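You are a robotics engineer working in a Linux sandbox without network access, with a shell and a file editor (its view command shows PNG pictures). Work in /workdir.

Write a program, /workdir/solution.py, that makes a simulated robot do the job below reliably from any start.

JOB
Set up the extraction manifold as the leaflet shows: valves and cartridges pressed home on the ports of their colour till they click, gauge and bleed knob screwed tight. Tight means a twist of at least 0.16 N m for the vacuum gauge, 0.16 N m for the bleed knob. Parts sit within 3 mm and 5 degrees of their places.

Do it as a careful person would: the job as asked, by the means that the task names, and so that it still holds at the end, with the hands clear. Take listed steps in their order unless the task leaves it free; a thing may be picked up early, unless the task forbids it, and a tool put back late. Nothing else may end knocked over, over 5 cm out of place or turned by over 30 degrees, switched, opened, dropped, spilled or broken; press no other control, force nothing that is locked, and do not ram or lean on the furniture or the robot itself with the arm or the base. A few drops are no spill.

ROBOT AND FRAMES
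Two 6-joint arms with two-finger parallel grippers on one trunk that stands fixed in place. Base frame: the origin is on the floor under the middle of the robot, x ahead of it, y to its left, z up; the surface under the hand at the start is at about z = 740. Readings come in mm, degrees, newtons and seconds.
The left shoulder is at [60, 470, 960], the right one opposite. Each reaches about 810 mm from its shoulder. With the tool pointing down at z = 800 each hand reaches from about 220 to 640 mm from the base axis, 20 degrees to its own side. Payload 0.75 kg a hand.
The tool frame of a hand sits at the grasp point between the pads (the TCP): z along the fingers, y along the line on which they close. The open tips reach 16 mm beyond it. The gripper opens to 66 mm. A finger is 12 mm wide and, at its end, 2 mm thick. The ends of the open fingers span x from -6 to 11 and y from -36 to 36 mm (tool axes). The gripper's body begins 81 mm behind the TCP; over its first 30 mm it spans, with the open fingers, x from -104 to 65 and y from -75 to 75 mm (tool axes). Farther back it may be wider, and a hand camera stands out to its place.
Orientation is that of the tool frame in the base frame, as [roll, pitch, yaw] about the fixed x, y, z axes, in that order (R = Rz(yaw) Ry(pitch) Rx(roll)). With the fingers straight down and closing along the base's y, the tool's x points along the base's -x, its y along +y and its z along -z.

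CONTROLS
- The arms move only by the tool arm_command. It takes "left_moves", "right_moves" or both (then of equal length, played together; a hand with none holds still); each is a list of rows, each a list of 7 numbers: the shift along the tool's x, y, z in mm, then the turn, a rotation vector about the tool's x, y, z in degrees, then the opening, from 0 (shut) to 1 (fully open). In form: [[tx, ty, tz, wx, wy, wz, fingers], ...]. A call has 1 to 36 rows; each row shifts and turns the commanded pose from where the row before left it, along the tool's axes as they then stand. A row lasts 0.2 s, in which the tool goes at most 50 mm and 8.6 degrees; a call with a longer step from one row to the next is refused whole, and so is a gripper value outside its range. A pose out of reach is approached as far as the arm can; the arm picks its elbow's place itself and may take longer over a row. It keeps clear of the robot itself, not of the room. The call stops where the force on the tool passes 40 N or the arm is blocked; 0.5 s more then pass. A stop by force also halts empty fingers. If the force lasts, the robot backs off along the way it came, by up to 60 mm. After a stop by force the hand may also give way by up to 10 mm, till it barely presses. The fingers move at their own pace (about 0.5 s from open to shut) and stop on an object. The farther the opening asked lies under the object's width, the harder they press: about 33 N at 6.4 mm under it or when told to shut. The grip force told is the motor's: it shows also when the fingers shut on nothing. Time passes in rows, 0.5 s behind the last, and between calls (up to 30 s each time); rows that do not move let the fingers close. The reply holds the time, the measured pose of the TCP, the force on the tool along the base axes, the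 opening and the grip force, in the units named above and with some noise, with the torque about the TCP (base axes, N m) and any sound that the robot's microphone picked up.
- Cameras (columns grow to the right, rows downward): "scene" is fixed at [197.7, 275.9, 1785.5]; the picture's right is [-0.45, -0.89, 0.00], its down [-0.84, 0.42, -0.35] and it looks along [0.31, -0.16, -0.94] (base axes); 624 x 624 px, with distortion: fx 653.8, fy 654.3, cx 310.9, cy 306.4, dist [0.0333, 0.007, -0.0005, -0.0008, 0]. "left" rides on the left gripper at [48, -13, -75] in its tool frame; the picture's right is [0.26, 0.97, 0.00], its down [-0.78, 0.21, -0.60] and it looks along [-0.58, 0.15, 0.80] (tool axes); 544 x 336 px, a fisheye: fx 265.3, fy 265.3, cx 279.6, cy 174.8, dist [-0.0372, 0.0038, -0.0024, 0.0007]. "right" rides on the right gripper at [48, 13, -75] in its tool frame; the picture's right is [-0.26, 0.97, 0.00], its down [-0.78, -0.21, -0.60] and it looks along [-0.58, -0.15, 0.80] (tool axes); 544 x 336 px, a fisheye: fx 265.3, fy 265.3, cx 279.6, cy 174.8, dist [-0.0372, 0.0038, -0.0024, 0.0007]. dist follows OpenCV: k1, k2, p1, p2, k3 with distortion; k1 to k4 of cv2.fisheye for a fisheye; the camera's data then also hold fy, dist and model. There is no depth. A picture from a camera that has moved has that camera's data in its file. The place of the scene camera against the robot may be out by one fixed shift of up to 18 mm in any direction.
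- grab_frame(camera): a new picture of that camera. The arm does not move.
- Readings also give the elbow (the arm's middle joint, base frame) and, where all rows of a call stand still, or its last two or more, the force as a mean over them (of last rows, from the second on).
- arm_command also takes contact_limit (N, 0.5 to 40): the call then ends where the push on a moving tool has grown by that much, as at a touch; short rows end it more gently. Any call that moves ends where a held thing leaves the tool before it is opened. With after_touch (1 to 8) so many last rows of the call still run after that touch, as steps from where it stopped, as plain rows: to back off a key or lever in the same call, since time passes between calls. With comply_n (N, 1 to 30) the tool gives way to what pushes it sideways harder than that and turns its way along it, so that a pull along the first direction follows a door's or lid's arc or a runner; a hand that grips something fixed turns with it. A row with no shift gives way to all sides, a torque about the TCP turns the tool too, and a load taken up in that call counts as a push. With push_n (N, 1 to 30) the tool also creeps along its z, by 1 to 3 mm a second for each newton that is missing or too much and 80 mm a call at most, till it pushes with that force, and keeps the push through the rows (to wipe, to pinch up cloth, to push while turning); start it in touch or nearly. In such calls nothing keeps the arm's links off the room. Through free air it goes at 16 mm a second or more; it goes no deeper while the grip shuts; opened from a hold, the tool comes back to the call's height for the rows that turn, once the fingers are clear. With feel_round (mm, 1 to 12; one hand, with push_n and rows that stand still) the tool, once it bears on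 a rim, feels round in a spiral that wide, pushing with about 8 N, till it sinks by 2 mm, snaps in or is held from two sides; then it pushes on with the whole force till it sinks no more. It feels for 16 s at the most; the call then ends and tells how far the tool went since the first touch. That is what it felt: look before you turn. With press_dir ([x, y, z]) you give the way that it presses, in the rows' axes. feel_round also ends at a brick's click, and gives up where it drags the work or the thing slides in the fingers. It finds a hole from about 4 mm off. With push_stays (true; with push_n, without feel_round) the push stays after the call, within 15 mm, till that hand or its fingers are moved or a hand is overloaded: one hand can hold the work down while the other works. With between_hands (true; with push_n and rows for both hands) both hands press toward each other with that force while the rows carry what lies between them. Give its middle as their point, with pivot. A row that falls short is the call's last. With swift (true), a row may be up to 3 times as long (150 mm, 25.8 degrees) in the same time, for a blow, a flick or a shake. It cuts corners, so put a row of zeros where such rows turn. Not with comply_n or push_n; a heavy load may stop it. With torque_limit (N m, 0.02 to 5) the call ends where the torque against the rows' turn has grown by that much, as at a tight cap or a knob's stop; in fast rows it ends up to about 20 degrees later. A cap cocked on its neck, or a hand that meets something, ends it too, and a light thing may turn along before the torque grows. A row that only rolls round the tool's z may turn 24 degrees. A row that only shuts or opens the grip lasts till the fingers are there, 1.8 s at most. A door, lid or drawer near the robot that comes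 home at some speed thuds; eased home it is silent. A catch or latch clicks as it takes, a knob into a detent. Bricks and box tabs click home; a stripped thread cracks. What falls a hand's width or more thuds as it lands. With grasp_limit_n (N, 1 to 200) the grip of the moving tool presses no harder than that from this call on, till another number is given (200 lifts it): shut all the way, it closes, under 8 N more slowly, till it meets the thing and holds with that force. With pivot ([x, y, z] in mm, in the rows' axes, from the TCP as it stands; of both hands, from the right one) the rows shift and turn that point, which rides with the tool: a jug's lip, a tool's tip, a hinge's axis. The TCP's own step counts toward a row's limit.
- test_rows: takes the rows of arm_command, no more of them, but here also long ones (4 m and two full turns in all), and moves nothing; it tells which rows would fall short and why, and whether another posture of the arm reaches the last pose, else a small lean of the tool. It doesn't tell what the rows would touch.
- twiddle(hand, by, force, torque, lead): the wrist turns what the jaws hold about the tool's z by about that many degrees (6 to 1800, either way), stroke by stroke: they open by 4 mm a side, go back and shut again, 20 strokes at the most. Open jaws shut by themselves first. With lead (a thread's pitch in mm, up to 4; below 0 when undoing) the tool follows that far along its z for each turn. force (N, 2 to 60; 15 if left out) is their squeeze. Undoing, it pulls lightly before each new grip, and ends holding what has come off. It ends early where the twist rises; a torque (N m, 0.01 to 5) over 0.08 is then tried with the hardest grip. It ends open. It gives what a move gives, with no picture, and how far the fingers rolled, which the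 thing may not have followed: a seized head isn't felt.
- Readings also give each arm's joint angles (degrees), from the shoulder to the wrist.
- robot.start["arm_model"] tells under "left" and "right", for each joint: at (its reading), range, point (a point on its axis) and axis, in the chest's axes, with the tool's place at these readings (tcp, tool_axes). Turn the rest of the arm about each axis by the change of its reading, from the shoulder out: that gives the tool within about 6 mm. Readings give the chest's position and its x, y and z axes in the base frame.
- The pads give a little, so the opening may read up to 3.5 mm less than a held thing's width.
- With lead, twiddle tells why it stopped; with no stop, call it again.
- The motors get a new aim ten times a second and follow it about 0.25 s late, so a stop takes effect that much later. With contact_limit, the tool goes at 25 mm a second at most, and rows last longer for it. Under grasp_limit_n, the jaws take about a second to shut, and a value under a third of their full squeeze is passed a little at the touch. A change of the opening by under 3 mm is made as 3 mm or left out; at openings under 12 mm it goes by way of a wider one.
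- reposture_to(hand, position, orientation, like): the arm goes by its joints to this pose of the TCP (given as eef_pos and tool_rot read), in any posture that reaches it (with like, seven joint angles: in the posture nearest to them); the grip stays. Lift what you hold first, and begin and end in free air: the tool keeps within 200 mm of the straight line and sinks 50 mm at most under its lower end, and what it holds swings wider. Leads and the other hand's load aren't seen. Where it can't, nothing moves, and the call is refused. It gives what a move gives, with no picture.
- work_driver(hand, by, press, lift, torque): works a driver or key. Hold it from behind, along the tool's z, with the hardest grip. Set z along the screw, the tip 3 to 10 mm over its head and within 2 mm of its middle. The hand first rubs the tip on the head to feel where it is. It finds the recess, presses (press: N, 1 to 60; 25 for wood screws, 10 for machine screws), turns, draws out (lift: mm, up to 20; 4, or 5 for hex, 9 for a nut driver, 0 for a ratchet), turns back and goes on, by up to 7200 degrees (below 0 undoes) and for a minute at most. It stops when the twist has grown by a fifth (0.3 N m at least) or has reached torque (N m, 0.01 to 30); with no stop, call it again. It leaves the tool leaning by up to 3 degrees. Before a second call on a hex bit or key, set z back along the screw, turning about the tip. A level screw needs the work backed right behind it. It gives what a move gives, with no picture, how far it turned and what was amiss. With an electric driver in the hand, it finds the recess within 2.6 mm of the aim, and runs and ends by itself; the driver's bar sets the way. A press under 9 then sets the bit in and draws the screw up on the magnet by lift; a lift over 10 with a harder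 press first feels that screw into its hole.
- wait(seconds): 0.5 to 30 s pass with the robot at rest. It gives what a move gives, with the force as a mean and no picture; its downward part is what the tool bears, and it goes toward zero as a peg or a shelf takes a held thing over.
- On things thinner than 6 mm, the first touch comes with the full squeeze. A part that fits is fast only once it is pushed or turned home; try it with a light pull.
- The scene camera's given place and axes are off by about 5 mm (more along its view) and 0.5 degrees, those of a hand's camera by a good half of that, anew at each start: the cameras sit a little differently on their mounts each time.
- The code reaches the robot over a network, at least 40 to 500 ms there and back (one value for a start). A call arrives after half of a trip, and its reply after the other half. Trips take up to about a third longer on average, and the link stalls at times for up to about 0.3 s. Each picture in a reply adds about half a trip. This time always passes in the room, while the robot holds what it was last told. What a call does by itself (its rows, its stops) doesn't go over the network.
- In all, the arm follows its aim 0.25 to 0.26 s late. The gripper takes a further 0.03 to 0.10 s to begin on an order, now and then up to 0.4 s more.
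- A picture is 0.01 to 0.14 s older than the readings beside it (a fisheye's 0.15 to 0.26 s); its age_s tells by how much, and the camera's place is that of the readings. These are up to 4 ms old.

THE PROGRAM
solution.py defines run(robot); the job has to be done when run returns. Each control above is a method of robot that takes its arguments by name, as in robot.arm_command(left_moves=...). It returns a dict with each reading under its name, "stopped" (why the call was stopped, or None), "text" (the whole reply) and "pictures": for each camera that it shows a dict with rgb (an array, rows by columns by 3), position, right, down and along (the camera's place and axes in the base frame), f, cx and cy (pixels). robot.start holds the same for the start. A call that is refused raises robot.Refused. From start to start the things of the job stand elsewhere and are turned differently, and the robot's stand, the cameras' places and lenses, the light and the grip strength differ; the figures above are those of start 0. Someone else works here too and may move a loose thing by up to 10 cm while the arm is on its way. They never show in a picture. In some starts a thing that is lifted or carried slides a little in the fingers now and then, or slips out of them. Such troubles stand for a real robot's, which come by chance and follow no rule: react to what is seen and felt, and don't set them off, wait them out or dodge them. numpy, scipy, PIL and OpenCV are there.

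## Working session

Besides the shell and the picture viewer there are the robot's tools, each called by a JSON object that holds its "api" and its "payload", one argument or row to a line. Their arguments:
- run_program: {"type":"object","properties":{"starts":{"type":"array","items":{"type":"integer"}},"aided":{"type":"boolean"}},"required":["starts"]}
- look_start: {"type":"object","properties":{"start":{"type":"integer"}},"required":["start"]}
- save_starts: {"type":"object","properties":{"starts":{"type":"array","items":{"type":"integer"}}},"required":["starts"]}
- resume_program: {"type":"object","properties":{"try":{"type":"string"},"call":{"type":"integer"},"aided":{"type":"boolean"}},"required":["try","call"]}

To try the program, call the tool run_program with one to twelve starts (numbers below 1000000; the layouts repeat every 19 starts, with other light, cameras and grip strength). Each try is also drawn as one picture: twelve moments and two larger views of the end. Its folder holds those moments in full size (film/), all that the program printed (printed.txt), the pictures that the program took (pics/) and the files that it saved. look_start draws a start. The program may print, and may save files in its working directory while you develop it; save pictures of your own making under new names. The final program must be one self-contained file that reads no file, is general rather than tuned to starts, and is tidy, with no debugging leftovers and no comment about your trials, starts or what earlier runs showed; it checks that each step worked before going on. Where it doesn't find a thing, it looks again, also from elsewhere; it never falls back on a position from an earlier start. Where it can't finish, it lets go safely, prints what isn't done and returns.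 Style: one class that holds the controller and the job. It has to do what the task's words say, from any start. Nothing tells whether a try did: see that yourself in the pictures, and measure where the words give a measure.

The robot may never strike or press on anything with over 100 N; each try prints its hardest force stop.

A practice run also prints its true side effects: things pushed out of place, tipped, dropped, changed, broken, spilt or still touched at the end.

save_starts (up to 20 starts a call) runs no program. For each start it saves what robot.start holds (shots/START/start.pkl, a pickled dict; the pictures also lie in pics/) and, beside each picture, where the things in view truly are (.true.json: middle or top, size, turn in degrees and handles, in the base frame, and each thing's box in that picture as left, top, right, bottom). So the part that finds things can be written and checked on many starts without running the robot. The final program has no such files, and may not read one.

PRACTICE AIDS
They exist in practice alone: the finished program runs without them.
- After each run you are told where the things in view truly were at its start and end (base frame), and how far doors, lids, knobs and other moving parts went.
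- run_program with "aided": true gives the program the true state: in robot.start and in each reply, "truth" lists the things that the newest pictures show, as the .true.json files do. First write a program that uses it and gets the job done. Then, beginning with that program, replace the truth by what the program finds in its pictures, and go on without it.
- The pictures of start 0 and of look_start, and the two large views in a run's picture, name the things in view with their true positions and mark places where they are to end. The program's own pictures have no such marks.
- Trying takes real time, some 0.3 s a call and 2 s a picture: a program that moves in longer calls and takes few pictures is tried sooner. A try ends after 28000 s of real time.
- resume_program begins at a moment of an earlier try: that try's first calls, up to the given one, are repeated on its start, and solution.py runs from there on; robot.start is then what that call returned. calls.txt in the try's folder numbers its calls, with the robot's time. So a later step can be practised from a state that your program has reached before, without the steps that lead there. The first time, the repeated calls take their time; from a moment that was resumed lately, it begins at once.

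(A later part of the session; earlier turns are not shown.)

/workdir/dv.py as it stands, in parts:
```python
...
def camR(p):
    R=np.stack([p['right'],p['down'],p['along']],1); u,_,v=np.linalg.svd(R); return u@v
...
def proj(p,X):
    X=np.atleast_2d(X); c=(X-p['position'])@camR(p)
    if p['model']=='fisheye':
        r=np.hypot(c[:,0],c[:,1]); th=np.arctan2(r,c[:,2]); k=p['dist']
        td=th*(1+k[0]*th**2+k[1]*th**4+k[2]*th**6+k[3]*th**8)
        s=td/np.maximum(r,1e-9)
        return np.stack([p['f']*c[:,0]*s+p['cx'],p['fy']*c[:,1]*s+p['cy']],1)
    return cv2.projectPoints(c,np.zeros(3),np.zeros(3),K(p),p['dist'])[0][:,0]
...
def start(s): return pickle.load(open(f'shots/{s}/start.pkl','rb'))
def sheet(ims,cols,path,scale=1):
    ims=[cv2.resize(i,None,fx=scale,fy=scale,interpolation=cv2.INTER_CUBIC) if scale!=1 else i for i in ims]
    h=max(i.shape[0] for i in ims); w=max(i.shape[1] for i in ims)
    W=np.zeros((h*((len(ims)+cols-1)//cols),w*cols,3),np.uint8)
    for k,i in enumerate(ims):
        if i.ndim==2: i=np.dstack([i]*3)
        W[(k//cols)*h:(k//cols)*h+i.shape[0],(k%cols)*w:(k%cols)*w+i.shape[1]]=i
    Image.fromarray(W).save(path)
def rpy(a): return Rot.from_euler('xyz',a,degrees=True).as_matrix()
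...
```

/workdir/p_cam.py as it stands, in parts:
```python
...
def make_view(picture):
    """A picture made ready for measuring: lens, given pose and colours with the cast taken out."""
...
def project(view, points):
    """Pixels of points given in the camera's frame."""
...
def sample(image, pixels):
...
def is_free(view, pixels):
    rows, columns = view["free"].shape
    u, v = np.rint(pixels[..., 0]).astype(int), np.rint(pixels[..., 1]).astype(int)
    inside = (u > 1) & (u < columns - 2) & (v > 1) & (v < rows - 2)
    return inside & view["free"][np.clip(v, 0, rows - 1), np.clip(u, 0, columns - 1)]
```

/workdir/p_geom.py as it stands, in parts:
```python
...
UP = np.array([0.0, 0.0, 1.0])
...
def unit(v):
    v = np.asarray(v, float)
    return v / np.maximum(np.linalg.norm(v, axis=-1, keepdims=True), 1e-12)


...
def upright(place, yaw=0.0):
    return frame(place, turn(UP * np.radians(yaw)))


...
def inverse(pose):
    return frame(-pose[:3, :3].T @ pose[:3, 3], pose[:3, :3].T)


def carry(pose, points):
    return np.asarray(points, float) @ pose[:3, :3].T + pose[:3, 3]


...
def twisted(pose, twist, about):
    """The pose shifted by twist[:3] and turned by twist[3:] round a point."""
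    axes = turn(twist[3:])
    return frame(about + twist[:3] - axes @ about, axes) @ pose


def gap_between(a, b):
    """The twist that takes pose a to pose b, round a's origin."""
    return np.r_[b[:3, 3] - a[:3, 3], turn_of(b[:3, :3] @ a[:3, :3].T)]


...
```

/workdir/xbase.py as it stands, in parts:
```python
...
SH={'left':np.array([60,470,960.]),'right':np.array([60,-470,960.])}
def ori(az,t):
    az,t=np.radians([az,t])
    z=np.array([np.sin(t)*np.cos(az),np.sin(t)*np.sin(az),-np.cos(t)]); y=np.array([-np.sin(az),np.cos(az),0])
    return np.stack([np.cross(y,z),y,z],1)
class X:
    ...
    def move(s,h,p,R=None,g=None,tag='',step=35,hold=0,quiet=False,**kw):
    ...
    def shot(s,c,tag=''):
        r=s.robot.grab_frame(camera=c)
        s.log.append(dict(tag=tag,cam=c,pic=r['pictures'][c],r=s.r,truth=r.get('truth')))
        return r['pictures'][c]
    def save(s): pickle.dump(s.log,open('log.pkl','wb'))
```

View /workdir/v/a.png

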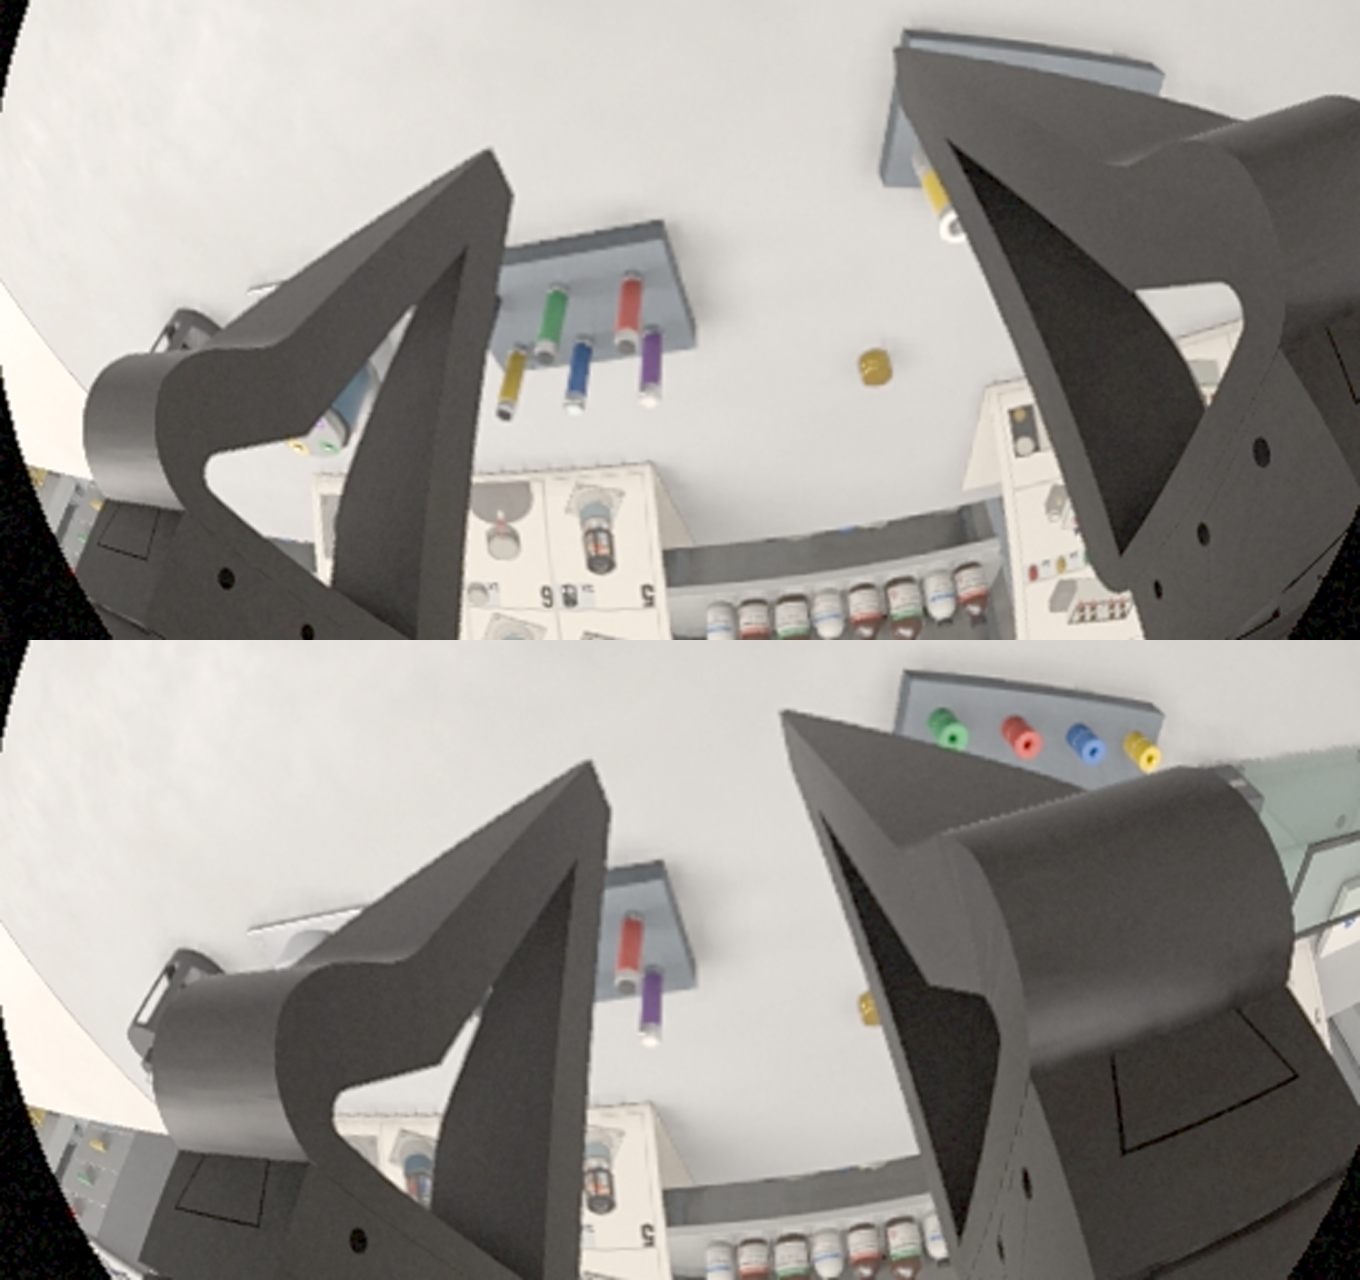

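```bash
cd /workdir; cat > t1.py <<'EOF'
from dv import *
from scipy.optimize import least_squares
L=pickle.load(open('runs/004_start1/log.pkl','rb'))
S=[l for l in L if 'pic' in l and l['tag']=='g' and l['cam']=='right']
l=S[0]; R=rpy(l['r']['right_tool_rot']); p=np.array(l['r']['right_eef_pos']); pic=dict(l['pic'])
pic['position']=R.T@(pic['position']-p)
for k in('right','down','along'): pic[k]=R.T@pic[k]
print(pic['position'],pic['right'].round(4),pic['down'],pic['along'])
obs={'A':[(491,149),(893,47),(592,761),(780,711)],'B':[(513,194),(898,93),(610,808),(788,757)],'apex':[(467,246),(947,138),(578,857),(820,808)],
'C':[(270,347),(1115,165),(402,962),(905,850)],'D':[(308,433),(1135,290),(440,1062),(928,985)],'E':[(227,578),(1261,452),(358,1240),(1026,1183)],'F':[None,(1121,556),None,(961,1243)],
'K':[(183,511),(1281,345),(310,1162),(1030,1070)],'Kout':[(105,500),None,(180,1150),(1287,985)]}
names=list(obs)
def res(a):
    q=dict(pic); RR=Rot.from_rotvec(a[3:6]).as_matrix()@camR(pic); q.update(position=pic['position']+a[:3],right=RR[:,0],down=RR[:,1],along=RR[:,2])
    out=[]
    for i,n in enumerate(names):
        X=a[6+3*i:9+3*i]
        for k,o in enumerate(obs[n]):
            if o is None: continue
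            sg=1 if k%2 else -1; half=33 if k<2 else 15
            uv=np.array([(o[0]+.5)/2.5-.5,(o[1]-(640 if k>1 else 0)+.5)/2.5-.5+80])
            out+=list(proj(q,[X[0],sg*(X[1]+half),X[2]])[0]-uv)
    return np.r_[out,a[:3]/[.01,2,.01],a[3:6]/[.005,.0001,.005]]
r=least_squares(res,np.r_[np.zeros(6),np.tile([0,0,-10.],len(names))])
print(r.x[:3],np.degrees(r.x[3:6]),np.abs(r.fun).max())
for i,n in enumerate(names): print(n,r.x[6+3*i:9+3*i])
# tips over starts
for s in range(19):
  st=start(s); o=[]
  for h in('left','right'):
    pic=st['pictures'][h]; R=rpy(st[h+'_tool_rot']); p=np.array(st[h+'_eef_pos'])
    o.append(R.T@(pic['position']-p)); o.append(np.round([pic['f'],pic['cx'],pic['cy']],1))
  print(s,*o)
EOF
python3 t1.py | head -16; python3 -c "
from dv import *
ims=[]
for s in range(19):
    g=start(s)['pictures']['right']['rgb']
    ims.append(np.hstack([g[115:185,165:235],g[80:150,325:395]]))
sheet(ims,5,'v/a.png',2)"
```

```text
[ 48.27  12.41 -74.32] [-0.25  0.97  0.  ] [-0.78 -0.2  -0.6 ] [-0.58 -0.15  0.8 ]
[ 0.    0.99 -0.  ] [-0.08 -0.    0.5 ] 1.8392876749250036
A [ 8.71  0.01 18.23]
B [ 0.55 -0.33 17.66]
apex [1.99 2.05 0.68]
C [ 19.72   5.65 -36.82]
D [ 10.42   5.98 -41.01]
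E [ 11.87   7.8  -59.58]
F [-18.     7.32 -52.52]
K [ 18.9    8.05 -56.47]
Kout [ 18.99  26.47 -56.79]
0 [ 47.17 -12.03 -73.64] [265.3 279.6 174.8] [ 47.99  12.32 -74.78] [265.3 279.6 174.8]
1 [ 48.58 -13.33 -72.51] [265.3 279.6 174.8] [ 47.95  12.18 -74.37] [265.3 279.6 174.8]
2 [ 48.91 -13.66 -73.58] [265.3 279.6 174.8] [ 48.72  12.92 -74.3 ] [265.3 279.6 174.8]
3 [ 47.02 -12.48 -73.85] [265.3 279.6 174.8] [ 48.1   12.39 -74.63] [265.3 279.6 174.8]
4 [ 48.09 -13.81 -73.51] [265.3 279.6 174.8] [ 48.82  12.58 -74.55] [265.3 279.6 174.8]
```

View /workdir/v/a.png

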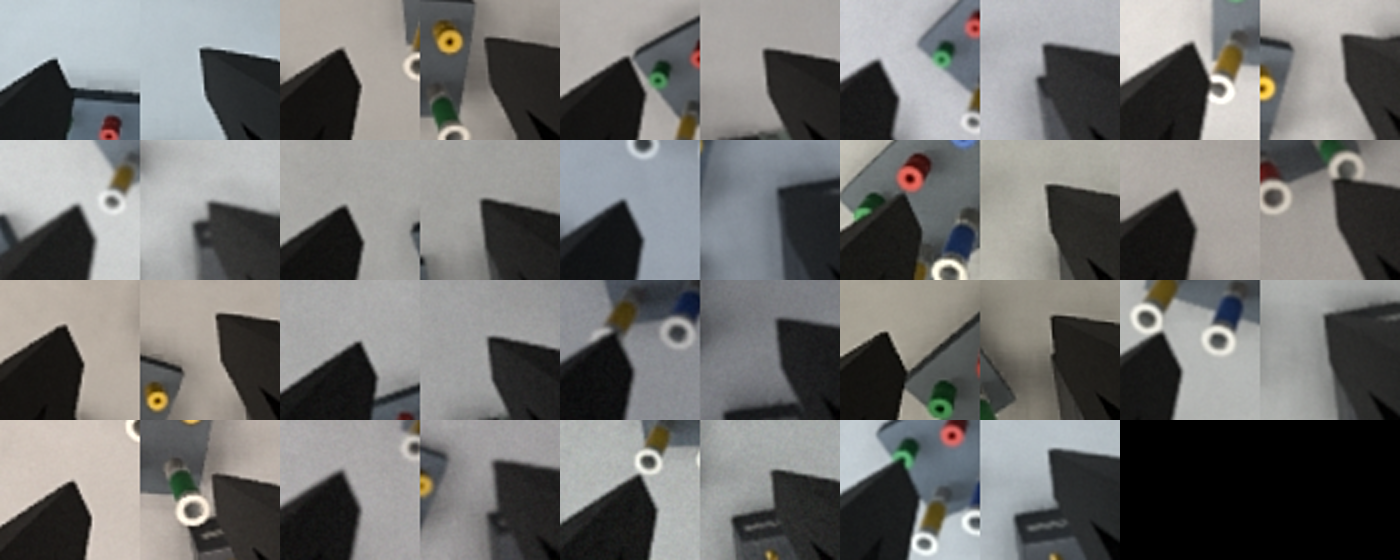

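```bash
cd /workdir; cat > p_fit.py <<'EOF'


# ---------------------------------------------------------------- outlines and their fit to a picture
# An outline is a table of edge points. Columns: place, tangent, outward direction, the normals of two
# faces that must both look at the camera, and the colour step from outside to inside ("tone").

def edge_table(place, tangent, outward, first, second, tone):
    return np.hstack(np.broadcast_arrays(place, unit(tangent), unit(outward), first, second, unit(tone)))


def stroke(a, b, outward, first, second, tone, step=5.0):
    a, b = np.array(a, float), np.array(b, float)
    count = max(2, int(np.linalg.norm(b - a) / step + 0.37))
    return edge_table(a + np.outer((np.arange(count) + 0.5) / count, b - a), b - a, outward, first, second, tone)


def circle(x, y, z, radius, tone, side=0, up=1, count=24):
    """A level circle: all of it (side 0), or its half that is near to (1) or far from (-1) the camera."""
    a = (np.arange(count) + 0.5) * 2 * np.pi / count
    out = np.stack([np.cos(a), np.sin(a), 0 * a], 1)
    return edge_table(out * radius + [x, y, z], np.cross(UP, out), out, UP * up, out * side if side else UP * up, tone)


def oblong(x0, x1, y0, y1, z, tone, side=0, up=1, step=5.0):
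    """A level rectangle, with sides chosen as for a circle."""
    corners = np.array([[x0, y0, z], [x1, y0, z], [x1, y1, z], [x0, y1, z]], float)
    parts = []
    for a, b in zip(corners, np.roll(corners, -1, 0)):
        out = unit(np.cross(b - a, UP))
        parts.append(stroke(a, b, out, UP * up, out * side if side else UP * up, tone, step))
    return np.vstack(parts)


def posts(x0, x1, y0, y1, z0, z1, tone, step=5.0):
    """The upright edges of a box, where they are part of its silhouette."""
    parts = []
    for x, nx in ((x0, np.array([-1.0, 0, 0])), (x1, np.array([1.0, 0, 0]))):
        for y, ny in ((y0, np.array([0, -1.0, 0])), (y1, np.array([0, 1.0, 0]))):
            parts += [stroke([x, y, z0], [x, y, z1], nx + ny, s * nx, -s * ny, tone, step) for s in (1, -1)]
    return np.vstack(parts)


def shape(edges, walls=(), boxes=(), drums=()):
    """Fixed edges, round walls (x, y, radius, z0, z1, tone) and the solids that hide edges."""
    return {"edges": np.vstack(edges), "walls": list(walls), "boxes": list(boxes), "drums": list(drums)}


def hidden(model, eye, points):
    """Which points lie behind one of the model's solids."""
    way = points - eye
    way = np.where(np.abs(way) < 1e-6, 1e-6, way)
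    end = 1 - 1.0 / np.linalg.norm(way, axis=1)
    behind = np.zeros(len(points), bool)
    for box in model["boxes"]:
        low, high = (np.array(box[0::2]) + 0.2 - eye) / way, (np.array(box[1::2]) - 0.2 - eye) / way
        behind |= np.minimum(low, high).max(1).clip(0) < np.minimum(np.maximum(low, high).min(1), end)
    for x, y, radius, z0, z1 in model["drums"]:
        off = eye[:2] - [x, y]
        a, b = (way[:, :2] ** 2).sum(1), way[:, :2] @ off
        root = np.sqrt(np.maximum(b * b - a * (off @ off - (radius - 0.3) ** 2), 0))
        low, high = (z0 + 0.2 - eye[2]) / way[:, 2], (z1 - 0.2 - eye[2]) / way[:, 2]
        enter = np.maximum((-b - root) / a, np.minimum(low, high)).clip(0)
        behind |= enter < np.minimum(np.minimum((-b + root) / a, np.maximum(low, high)), end)
    return behind


def visible_edges(model, eye):
    parts = [model["edges"]]
    for x, y, radius, z0, z1, tone in model["walls"]:
        off = eye[:2] - [x, y]
        distance = np.linalg.norm(off)
        if distance > 1.3 * radius:
            for sign in (1, -1):
                a = np.arctan2(off[1], off[0]) + sign * np.arccos(radius / distance)
                out = np.array([np.cos(a), np.sin(a), 0])
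                foot, face = out * radius + [x, y, 0], np.append(unit(off), 0)
                parts.append(stroke(foot + UP * z0, foot + UP * z1, out, face, face, tone, 2.5))
    table = np.vstack(parts)
    to_eye = unit(eye - table[:, :3])
    table = table[((to_eye * table[:, 9:12]).sum(1) > 0.02) & ((to_eye * table[:, 12:15]).sum(1) > 0.02)]
    return table[~hidden(model, eye, table[:, :3])]


def draw_outline(view, model, pose):
    """The edges that the view should show: their table, pixels and outward directions in the picture."""
    to_camera = inverse(view["pose"]) @ pose
    table = visible_edges(model, inverse(to_camera)[:3, 3])
    pixels, along, out = (project(view, carry(to_camera, table[:, :3] + 0.2 * way))
                          for way in (0, table[:, 3:6], table[:, 6:9]))
    normal = unit((along - pixels)[:, ::-1] * [1, -1])
    normal *= np.sign((normal * (out - pixels)).sum(1))[:, None]
    keep = is_free(view, pixels)
    return table[keep], pixels[keep], normal[keep]


def find_edges(view, pixels, normal, tone, window):
    """How far along each normal the nearest strong step of the wanted tone lies, and if there is one."""
    steps = np.arange(-window - 1.5, window + 1.6, 0.5)
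    line = pixels[:, None] + steps[:, None] * normal[:, None]
    across = normal[:, None, ::-1] * [1, -1]
    level = np.einsum("nkc,nc->nk", sum(sample(view["image"], line + s * across) for s in (-1, 0, 1)) / 3, tone)
    drop = level[:, :-4] - level[:, 4:]
    mid, at = drop[:, 1:-1], steps[3:-3]
    peak = (mid >= drop[:, :-2]) & (mid >= drop[:, 2:]) & (mid > 0.035) & is_free(view, line[:, 3:-3])
    merit = np.where(peak, np.sqrt(np.abs(mid)) * np.exp(-(at / (window + 0.5)) ** 2), 0)
    best, rows = merit.argmax(1), np.arange(len(pixels))
    before, top, after = drop[rows, best], drop[rows, best + 1], drop[rows, best + 2]
    return at[best] + 0.25 * (after - before) / np.maximum(2 * top - before - after, 1e-6), merit.max(1) > 0


def pixel_rates(view, pose, points):
    """Change of each point's pixel for a twist of the pose round its origin (n x 2 x 6)."""
    to_camera, world = inverse(view["pose"]), carry(pose, points)
    pixels = project(view, carry(to_camera, world))
    slide = np.stack([project(view, carry(to_camera, world + 0.05 * way)) - pixels for way in np.eye(3)], 2) / 0.05
    return np.concatenate([slide, np.cross((world - pose[:3, 3])[:, None], slide)], 2)


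def doubt(shift, turn_degrees, lever=(0, 0, 0)):
    """Covariance of a twist: shifts in mm, and turns round a point that lies `lever` from the origin."""
    spread = np.diag(np.r_[np.broadcast_to(shift, 3), np.radians(np.broadcast_to(turn_degrees, 3))])
    spread[:3, 3:] = np.cross(lever, spread[3:, 3:].T).T
    return spread @ spread.T + 1e-10 * np.eye(6)


def search(view, model, guesses, radius):
    """Slides each guess's outline over the picture; gives (score, guess, pixel shift), best first."""
    slopes, results, pad = view.setdefault("slopes", {}), [], 96
    radius = min(int(radius), pad)
    for guess in guesses:
        table, pixels, normal = draw_outline(view, model, guess)
        if len(table) < 8:
            continue
        total = np.zeros((2 * radius + 1, 2 * radius + 1), np.float32)
        chosen = np.linspace(0, len(table) - 1, min(len(table), 160)).astype(int)
        for i in chosen:
            tone = tuple(table[i, 15:])
            if tone not in slopes:
                level = cv2.GaussianBlur(view["image"] @ np.float32(tone), (0, 0), 1.1)
                dy, dx = np.gradient(level)
                weight = view["free"] / (np.hypot(dx, dy) + 0.012)
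                slopes[tone] = np.pad(dx * weight, pad), np.pad(dy * weight, pad)
            u, v = np.rint(pixels[i]).astype(int) + pad
            part = np.s_[v - radius:v + radius + 1, u - radius:u + radius + 1]
            agree = np.maximum(slopes[tone][0][part] * np.float32(-normal[i, 0])
                               - slopes[tone][1][part] * np.float32(normal[i, 1]), 0)
            total += agree * agree * agree
        v, u = np.unravel_index(total.argmax(), total.shape)
        results.append((total[v, u] / (len(chosen) + 6), guess, np.array([u, v], float) - radius))
    return sorted(results, key=lambda result: -result[0])


def fit(view, model, guess, prior, shift=None, windows=(6, 4, 3, 2, 1.5, 1.5)):
    """Fits a pose to the picture's edges. Gives the pose, its covariance and the share of edges found."""
    pose, hold = guess, np.linalg.inv(prior)
    result = {"pose": guess, "doubt": prior, "share": 0.0, "count": 0, "weight": np.zeros((6, 6))}
    if shift is not None:
        table, pixels, _ = draw_outline(view, model, guess)
        for _ in range(3):
            rates = pixel_rates(view, pose, table[:, :3]).reshape(-1, 6) * (0.6 / np.sqrt(len(table) + 1))
            miss = (pixels + shift - project(view, carry(inverse(view["pose"]) @ pose, table[:, :3]))).ravel()
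            pull = rates.T @ miss * (0.6 / np.sqrt(len(table) + 1)) + hold @ gap_between(pose, guess)
            pose = twisted(pose, np.linalg.solve(rates.T @ rates + hold, pull), pose[:3, 3])
    for window in windows:
        table, pixels, normal = draw_outline(view, model, pose)
        if len(table) < 8:
            return result
        miss, found = find_edges(view, pixels, normal, table[:, 15:], window)
        rates = np.einsum("nk,nkj->nj", normal, pixel_rates(view, pose, table[:, :3]))
        back, step = gap_between(pose, guess), np.zeros(6)
        for scale in (window / 2, window / 3, window / 4):
            weight = found / (1 + ((miss - rates @ step) / max(scale, 0.5)) ** 2) ** 2 / max(scale, 0.9) ** 2
            evidence = rates.T @ (rates * weight[:, None])
            step = np.linalg.solve(evidence + hold, rates.T @ (weight * miss) + hold @ back)
        pose = twisted(pose, step, pose[:3, 3])
    good = found & (np.abs(miss - rates @ step) < 1.0)
    return {"pose": pose, "doubt": np.linalg.inv(evidence + hold), "share": good.mean(), "count": int(good.sum()),
            "weight": evidence}


def locate(view, model, guesses, prior, radius, tries=3):
    """Coarse search, then the best fit among the best candidates."""
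    fits = [fit(view, model, guess, prior, shift) for _, guess, shift in search(view, model, guesses, radius)[:tries]]
    return max(fits, key=lambda one: one["count"] * one["share"], default=None)
EOF
cat > m_dev.py <<'EOF'
LIGHT, DARK = (1, 1, 1), (-1, -1, -1)
HUES = {"red": (1, -0.55, -0.45), "yellow": (0.55, 0.35, -0.9), "green": (-0.9, 0.85, 0.05), "blue": (-0.7, -0.25, 0.95)}
ON_WHITE = {"red": (-0.3, -1, -1), "yellow": (-0.1, -0.35, -1), "green": (-1, -0.5, -0.85), "blue": (-1, -0.7, -0.15)}
G=dict(lid_z=14,disc=13.5,p1=35,p2=75,lid_t=8,hx=6,hy=24,lid_h=40,ring=3.8,
 rack_z=22,hole=11.6,hole_d=1,post=5,head=8,head_z=66,
 vial_r=11,stand_x=92,stand_y=22,stand_z=14,vp=46,lab0=42,lab1=60,
 tx=110,ty=50,tz=110,tw=7,tt=4,bx1=170,by=53,bz=50,sx=140,sy0=-33,sy1=33,sr0=4,sr1=5,sz=60,
 trx=92,tr0=-47,tr1=47,trz=16,valve_r=8.5,valve_z=40,sock=3.6,cr=7.8,fl=10.5,cz=84,cl0=42,cl1=68,cin=6.3,
 gr=22,gz=33,gd=19.5,gz0=10,kr=13,kz=19)
def lid_m(g):
    z=g['lid_z']; xs=[-g['p2'],-g['p1'],g['p1'],g['p2']]
    e=[oblong(-111,111,-51,51,z,LIGHT)]
    for x,c in zip(xs,('red','yellow','green','blue')):
        e+=[circle(x,0,z,g['disc'],ON_WHITE[c]),circle(x,0,z,g['ring'],-np.array(ON_WHITE[c]),count=10)]
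    b=(-g['hx'],g['hx'],-g['hy'],g['hy'])
    e+=[oblong(*b,g['lid_h'],DARK,-1),oblong(*b,z,DARK,1,-1),posts(*b,z,g['lid_h'],DARK)]
    return shape(e,boxes=[(*b,z,g['lid_h'])])
def rack_m(g):
    z=g['rack_z']; xs=[-g['p2'],-g['p1'],g['p1'],g['p2']]
    e=[oblong(-98,98,-38,38,z,LIGHT)]+[circle(x,0,z-g['hole_d'],g['hole'],DARK) for x in xs]
    e+=[circle(0,0,82,g['head'],LIGHT,count=12)]
    return shape(e,drums=[(0,0,g['post']+1,z,82),(0,0,g['head'],g['head_z'],82)])
def stand_m(g):
    xs=np.array([-1.5,-.5,.5,1.5])*g['vp']; r=g['vial_r']; b=(-g['stand_x'],g['stand_x'],-g['stand_y'],g['stand_y']); z=g['stand_z']
    e=[oblong(*b,z,DARK,-1),oblong(*b,0,DARK,1,-1),oblong(*b,z,LIGHT,1),posts(*b,0,z,DARK)]; w=[]
    for x in xs:
        e+=[circle(x,0,78,r,DARK,-1),circle(x,0,g['lab0'],r,LIGHT,1,-1),circle(x,0,g['lab1'],r,DARK,1,-1)]
        w+=[(x,0,r,g['lab1'],78,DARK),(x,0,r,z+8,g['lab0'],DARK)]
    return shape(e,w,drums=[(x,0,r,z,78) for x in xs])
def tank_m(g):
    tx,ty,tz,w=g['tx'],g['ty'],g['tz'],g['tw']; t=g['tt']
    b=(tx,g['bx1'],-g['by'],g['by'])
    e=[oblong(-tx,tx,-ty,ty,tz,DARK,-1),oblong(-tx,tx,-ty,ty,tz-t,DARK,1,-1),oblong(-tx+w,tx-w,-ty+w,ty-w,tz,LIGHT,1),oblong(-tx+w,tx-w,-ty+w,ty-w,tz-t,LIGHT,-1,-1)]
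    e+=[oblong(*b,g['bz'],DARK,-1),oblong(*b,0,DARK,1,-1),posts(*b,0,g['bz'],DARK)]; ws=[]
    for y,r in((g['sy0'],g['sr0']),(g['sy1'],g['sr1'])):
        e+=[circle(g['sx'],y,g['sz'],r,HUES['yellow'],-1,count=14),circle(g['sx'],y,g['bz'],r,HUES['yellow'],1,-1,count=14)]; ws+=[(g['sx'],y,r,g['bz'],g['sz'],HUES['yellow'])]
    return shape(e,ws,boxes=[(*b,0,g['bz'])])
def tray_m(g):
    xs=np.array([-1.5,-.5,.5,1.5])*g['vp']; b=(-g['trx'],g['trx'],g['tr0'],g['tr1']); z=g['trz']
    e=[oblong(*b,z,DARK,-1),oblong(*b,0,DARK,1,-1),oblong(*b,z,LIGHT,1),posts(*b,0,z,DARK)]; w=[]; d=[]
    for x,c in zip(xs,('yellow','blue','red','green')):
        r=g['valve_r']; e+=[circle(x,-25,g['valve_z'],r,HUES[c],-1,count=20),circle(x,-25,g['valve_z'],r,LIGHT,1,count=20),circle(x,-25,g['valve_z'],g['sock'],DARK,count=8),circle(x,-25,g.get('vb',z),r,HUES[c],1,-1,count=20)]
        w+=[(x,-25,r,z,g['valve_z'],HUES[c])]; d+=[(x,-25,r,z,g['valve_z'])]
    for x,c in zip(xs,('green','red','blue','yellow')):
        r=g['cr']; e+=[circle(x,25,g['cz'],g['fl'],LIGHT),circle(x,25,g['cz'],g['cin'],DARK,count=16),circle(x,25,g['cl0'],r,HUES[c],1,-1,count=16),circle(x,25,g['cl1'],r,-np.array(HUES[c]),1,-1,count=16)]
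        w+=[(x,25,r,g['cl0'],g['cl1'],HUES[c])]; d+=[(x,25,r,z,g['cz']),(x,25,g['fl'],g['cz']-2,g['cz'])]
    return shape(e,w,drums=d)
def gauge_m(g):
    return shape([circle(0,0,g['gz'],g['gd'],LIGHT,count=40),circle(0,0,g['gz'],2,DARK,count=6)])
def knob_m(g):
    y=HUES['yellow']; r=g['kr']
    return shape([circle(0,0,g['kz'],r,y,-1,count=32),circle(0,0,0,r,y,1,-1,count=32)],[(0,0,r,0,g['kz'],y)])
EOF
cat > vz.py <<'EOF'
from dv import *
def overlay(view,items,scale=2,crop=None):
    im=cv2.resize((255*(view['rgb']/255.)**.8).astype(np.uint8),None,fx=scale,fy=scale,interpolation=cv2.INTER_CUBIC)
    for model,pose in items:
        t,px,n=draw_outline(view,model,pose)
        if not len(t): continue
        miss,found=find_edges(view,px,n,t[:,15:],1.5)
        for p,m,f in zip(px,miss,found):
            cv2.circle(im,tuple(np.rint(((p+.5)*scale-.5)*16).astype(int)),20,(0,255,0) if f and abs(m)<1 else (255,0,255),-1,cv2.LINE_AA,4)
    if crop: im=im[crop[1]*scale:crop[3]*scale,crop[0]*scale:crop[2]*scale]
    return im
EOF
cat > t2.py <<'EOF'
exec(open('p_geom.py').read()+open('p_cam.py').read()+open('p_fit.py').read()+open('m_dev.py').read()+open('vz.py').read())
L=pickle.load(open('runs/003_start0/log.pkl','rb'))
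S=[l for l in L if 'pic' in l]
O={'lid':(lid_m,upright([739,365,740],-97),[7,8,9]),'rack':(rack_m,upright([391,325,740],-103),[1,2,3]),'stand':(stand_m,upright([526.2,295.7,740],-115),[4,5,6,2]),
'tank':(tank_m,upright([548,62,740],-90),[11,12,13,25,26,27]),'tray':(tray_m,upright([494.5,-256,740],-110),[15,16,17,18])}
ims=[]
for n,(mf,pose,ids) in O.items():
    for i in ids:
        v=make_view(S[i]['pic']); m=mf(G)
        pr=doubt(4,2,v['pose'][:3,3]-pose[:3,3])
        f=locate(v,m,[pose],pr,30)
        print(n,i,f['share'].round(2),f['count'])
        if i in(8,3,6,13,26,16): ims.append(overlay(v,[(m,f['pose'])],1.5))
sheet(ims,2,'v/a.png')
EOF
time python3 t2.py
```

```text
lid 7 0.9 254
lid 8 0.89 225
lid 9 0.86 213
rack 1 0.9 194
rack 2 0.85 182
rack 3 0.66 141
stand 4 0.5 123
stand 5 0.43 103
stand 6 0.55 134
stand 2 0.6 148
tank 11 0.52 109
tank 12 0.38 66
tank 13 0.61 107
tank 25 0.34 69
tank 26 0.26 52
tank 27 0.41 85
tray 15 0.75 392
tray 16 0.76 394
tray 17 0.52 270
tray 18 0.74 388
real	0m2.700s
user	0m2.686s
sys	0m0.125s
```

View /workdir/v/a.png

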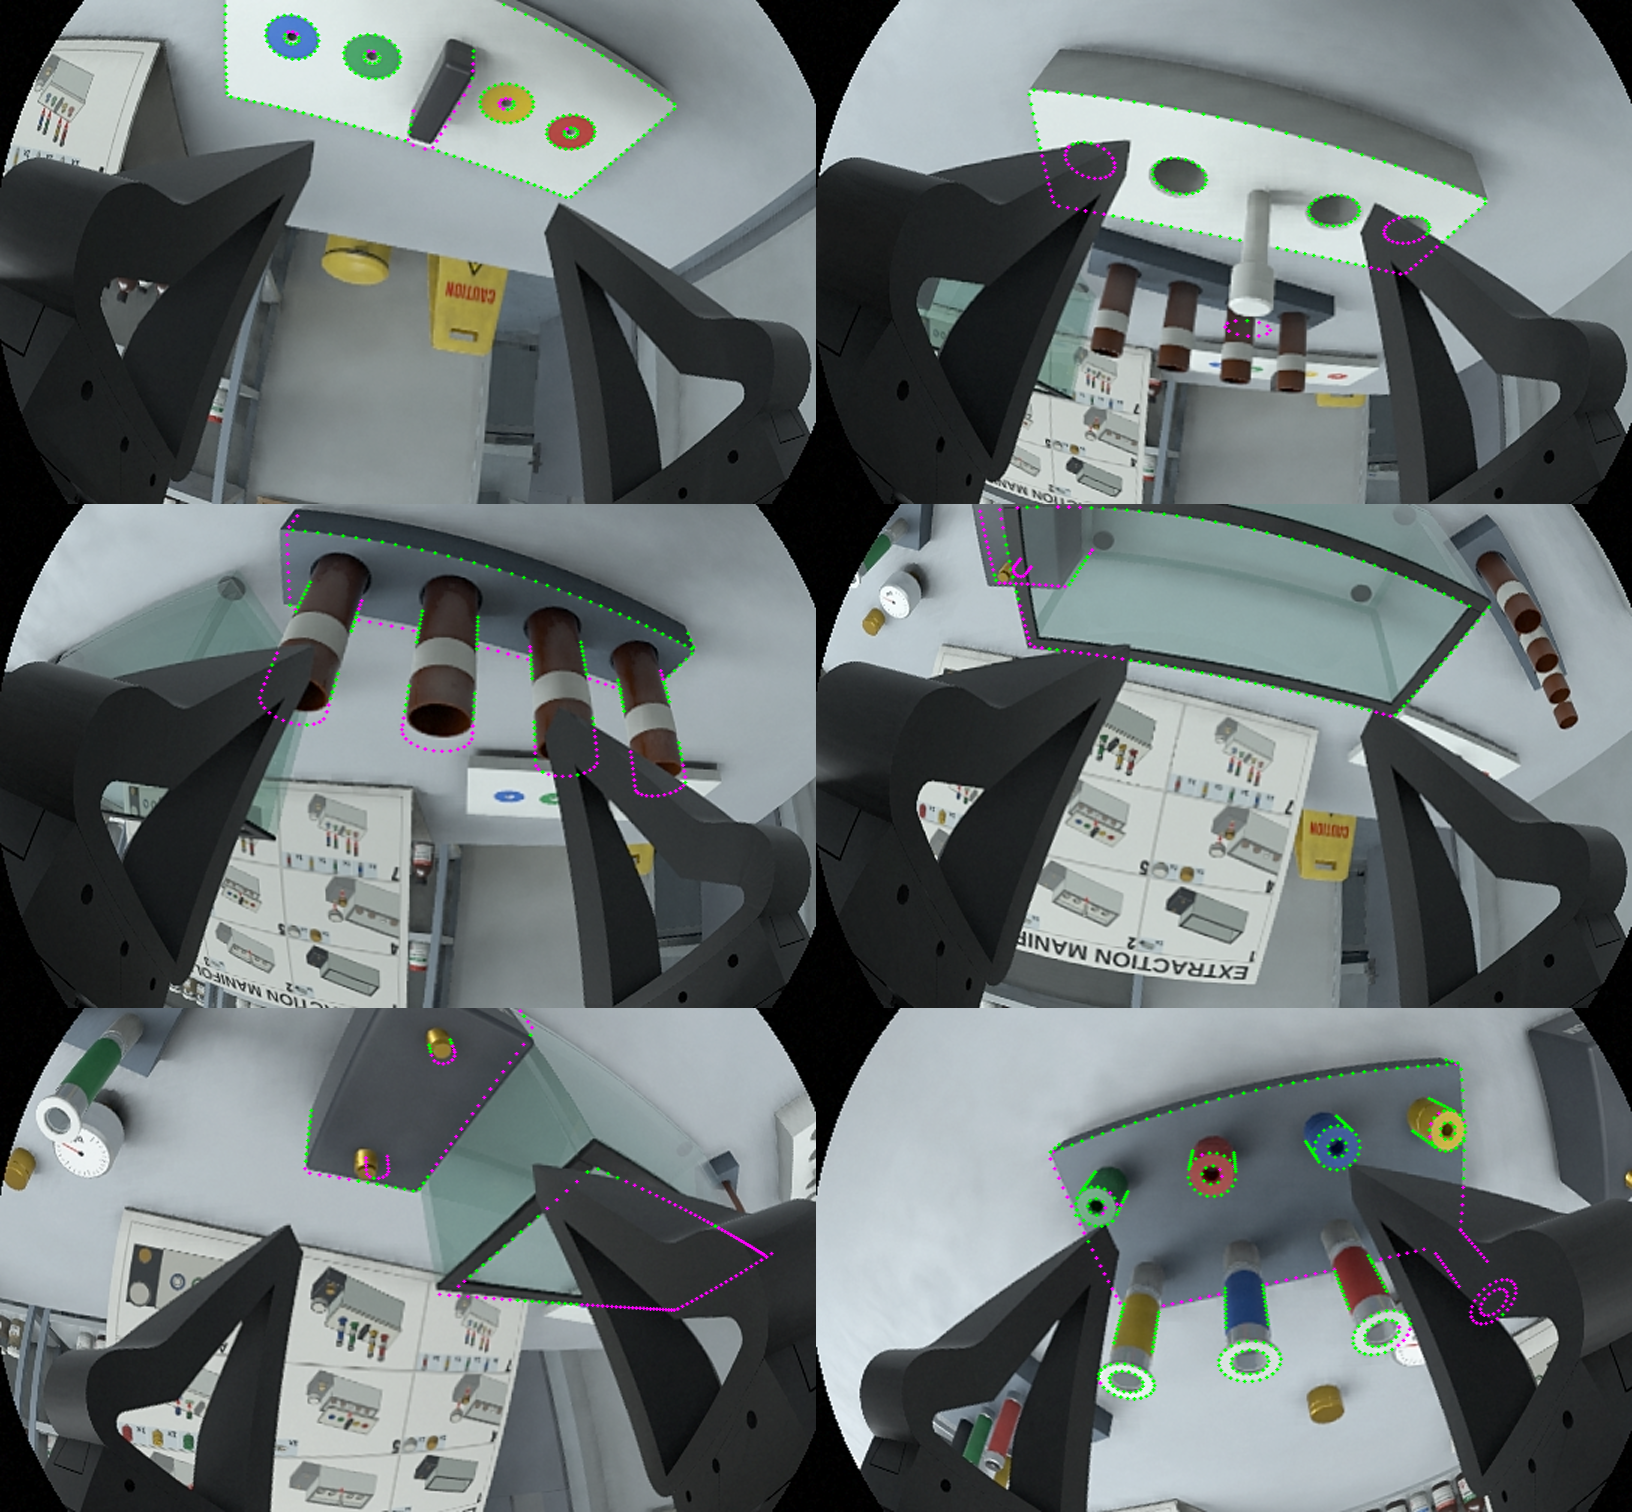

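```bash
cd /workdir; python3 - <<'EOF'
import re
s=open('p_fit.py').read()
a=s.index('def circle('); b=s.index('def posts(')
s=s[:a]+'''def level_edge(out, side):
    """Outward direction and facing normals of a level edge: any (0), near the camera (1) or far from it (-1)."""
    return (out - 3 * UP, out, out) if side > 0 else (out - side * UP, UP, -out if side else UP)


def circle(x, y, z, radius, tone, side=0, count=24):
    a = (np.arange(count) + 0.5) * 2 * np.pi / count
    out = np.stack([np.cos(a), np.sin(a), 0 * a], 1)
    return edge_table(out * radius + [x, y, z], np.cross(UP, out), *level_edge(out, side), tone)


def oblong(x0, x1, y0, y1, z, tone, side=0, step=5.0):
    corners = np.array([[x0, y0, z], [x1, y0, z], [x1, y1, z], [x0, y1, z]], float)
    return np.vstack([stroke(a, b, *level_edge(unit(np.cross(b - a, UP)), side), tone, step)
                      for a, b in zip(corners, np.roll(corners, -1, 0))])


'''+s[b:]
open('p_fit.py','w').write(s)
s=open('m_dev.py').read()
s=s.replace(',1,-1)',',1)').replace(',1,-1,count',',1,count').replace('LIGHT,-1,-1)','LIGHT,-1)')
open('m_dev.py','w').write(s)
EOF
cat xbase.py > solution.py; cat >> solution.py <<'EOF'
def run(robot):
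    x=X(robot)
    x.move('left',[230,470,1030],ori(0,0)); x.move('right',[230,-470,1030],ori(0,0)); x.shot('scene')
    T=x.log[-1]['truth']
    def c(n): return np.mean([t['centre'] for t in T if n in t['name']],0)
    def yaw(n): return [t['yaw'] for t in T if n in t['name']][0]
    def go(h,p,az,t,tag,g=1):
        p=np.array(p,float); R=ori(az,t)
        while np.linalg.norm(p-199.7*R[:,2]-SH[h])>590: p[:2]+=(SH[h]-p)[:2]*0.005
        x.move(h,p,R,g=g,tag=tag,quiet=True,hold=1); x.shot(h,tag)
    go('left',[230,470,1030],0,0,'g'); go('right',[230,-470,1030],0,0,'g')
    go('left',[230,470,1030],0,0,'g',.35); go('right',[230,-470,1030],0,0,'g',.35)
    r=c('rack'); v=c('amber'); l=c('lid'); t=c('valve'); k=c('cartr'); g=c('gauge'); n=c('knob')
    go('left',[r[0]-30,r[1],900],-20,0,'rack'); go('left',[r[0]-10,r[1],850],yaw('rack')+90,25,'rack'); go('left',[r[0]-20,r[1]+20,880],-50,20,'rack')
    go('left',[v[0]-30,v[1],900],-10,15,'vial'); go('left',[v[0]-15,v[1]+20,855],yaw('amber')+90,30,'vial'); go('left',[v[0]-15,v[1]-20,870],-35,30,'vial')
    go('left',[l[0]-60,l[1],910],-10,30,'lid'); go('left',[l[0]-30,l[1],890],yaw('lid')+90,35,'lid')
    go('left',[500,200,960],-40,20,'tank'); go('left',[500,110,940],-40,25,'tank'); go('left',[490,70,930],0,35,'tank'); go('left',[520,20,920],-45,40,'tank'); go('left',[430,60,900],-10,45,'tank'); go('left',[450,150,900],-30,45,'tank')
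    go('left',[300,400,1000],-20,10,'back')
    go('right',[t[0]-20,t[1],900],20,0,'tray'); go('right',[t[0]-20,t[1],860],yaw('valve')+90,30,'tray'); go('right',[t[0]-10,t[1]-20,860],40,30,'tray')
    go('right',[g[0]-30,g[1],900],20,20,'gauge'); go('right',[n[0]-30,n[1],900],20,25,'knob')
    go('right',[480,-130,900],40,15,'blk'); go('right',[490,-100,880],10,30,'blk'); go('right',[520,-90,890],50,30,'blk'); go('right',[480,-40,930],50,35,'blk'); go('right',[480,20,940],50,50,'blk'); go('right',[420,-60,900],30,50,'blk')
    go('right',[300,-400,1000],20,10,'back')
    x.save()
EOF
```

```text
(no output)
```

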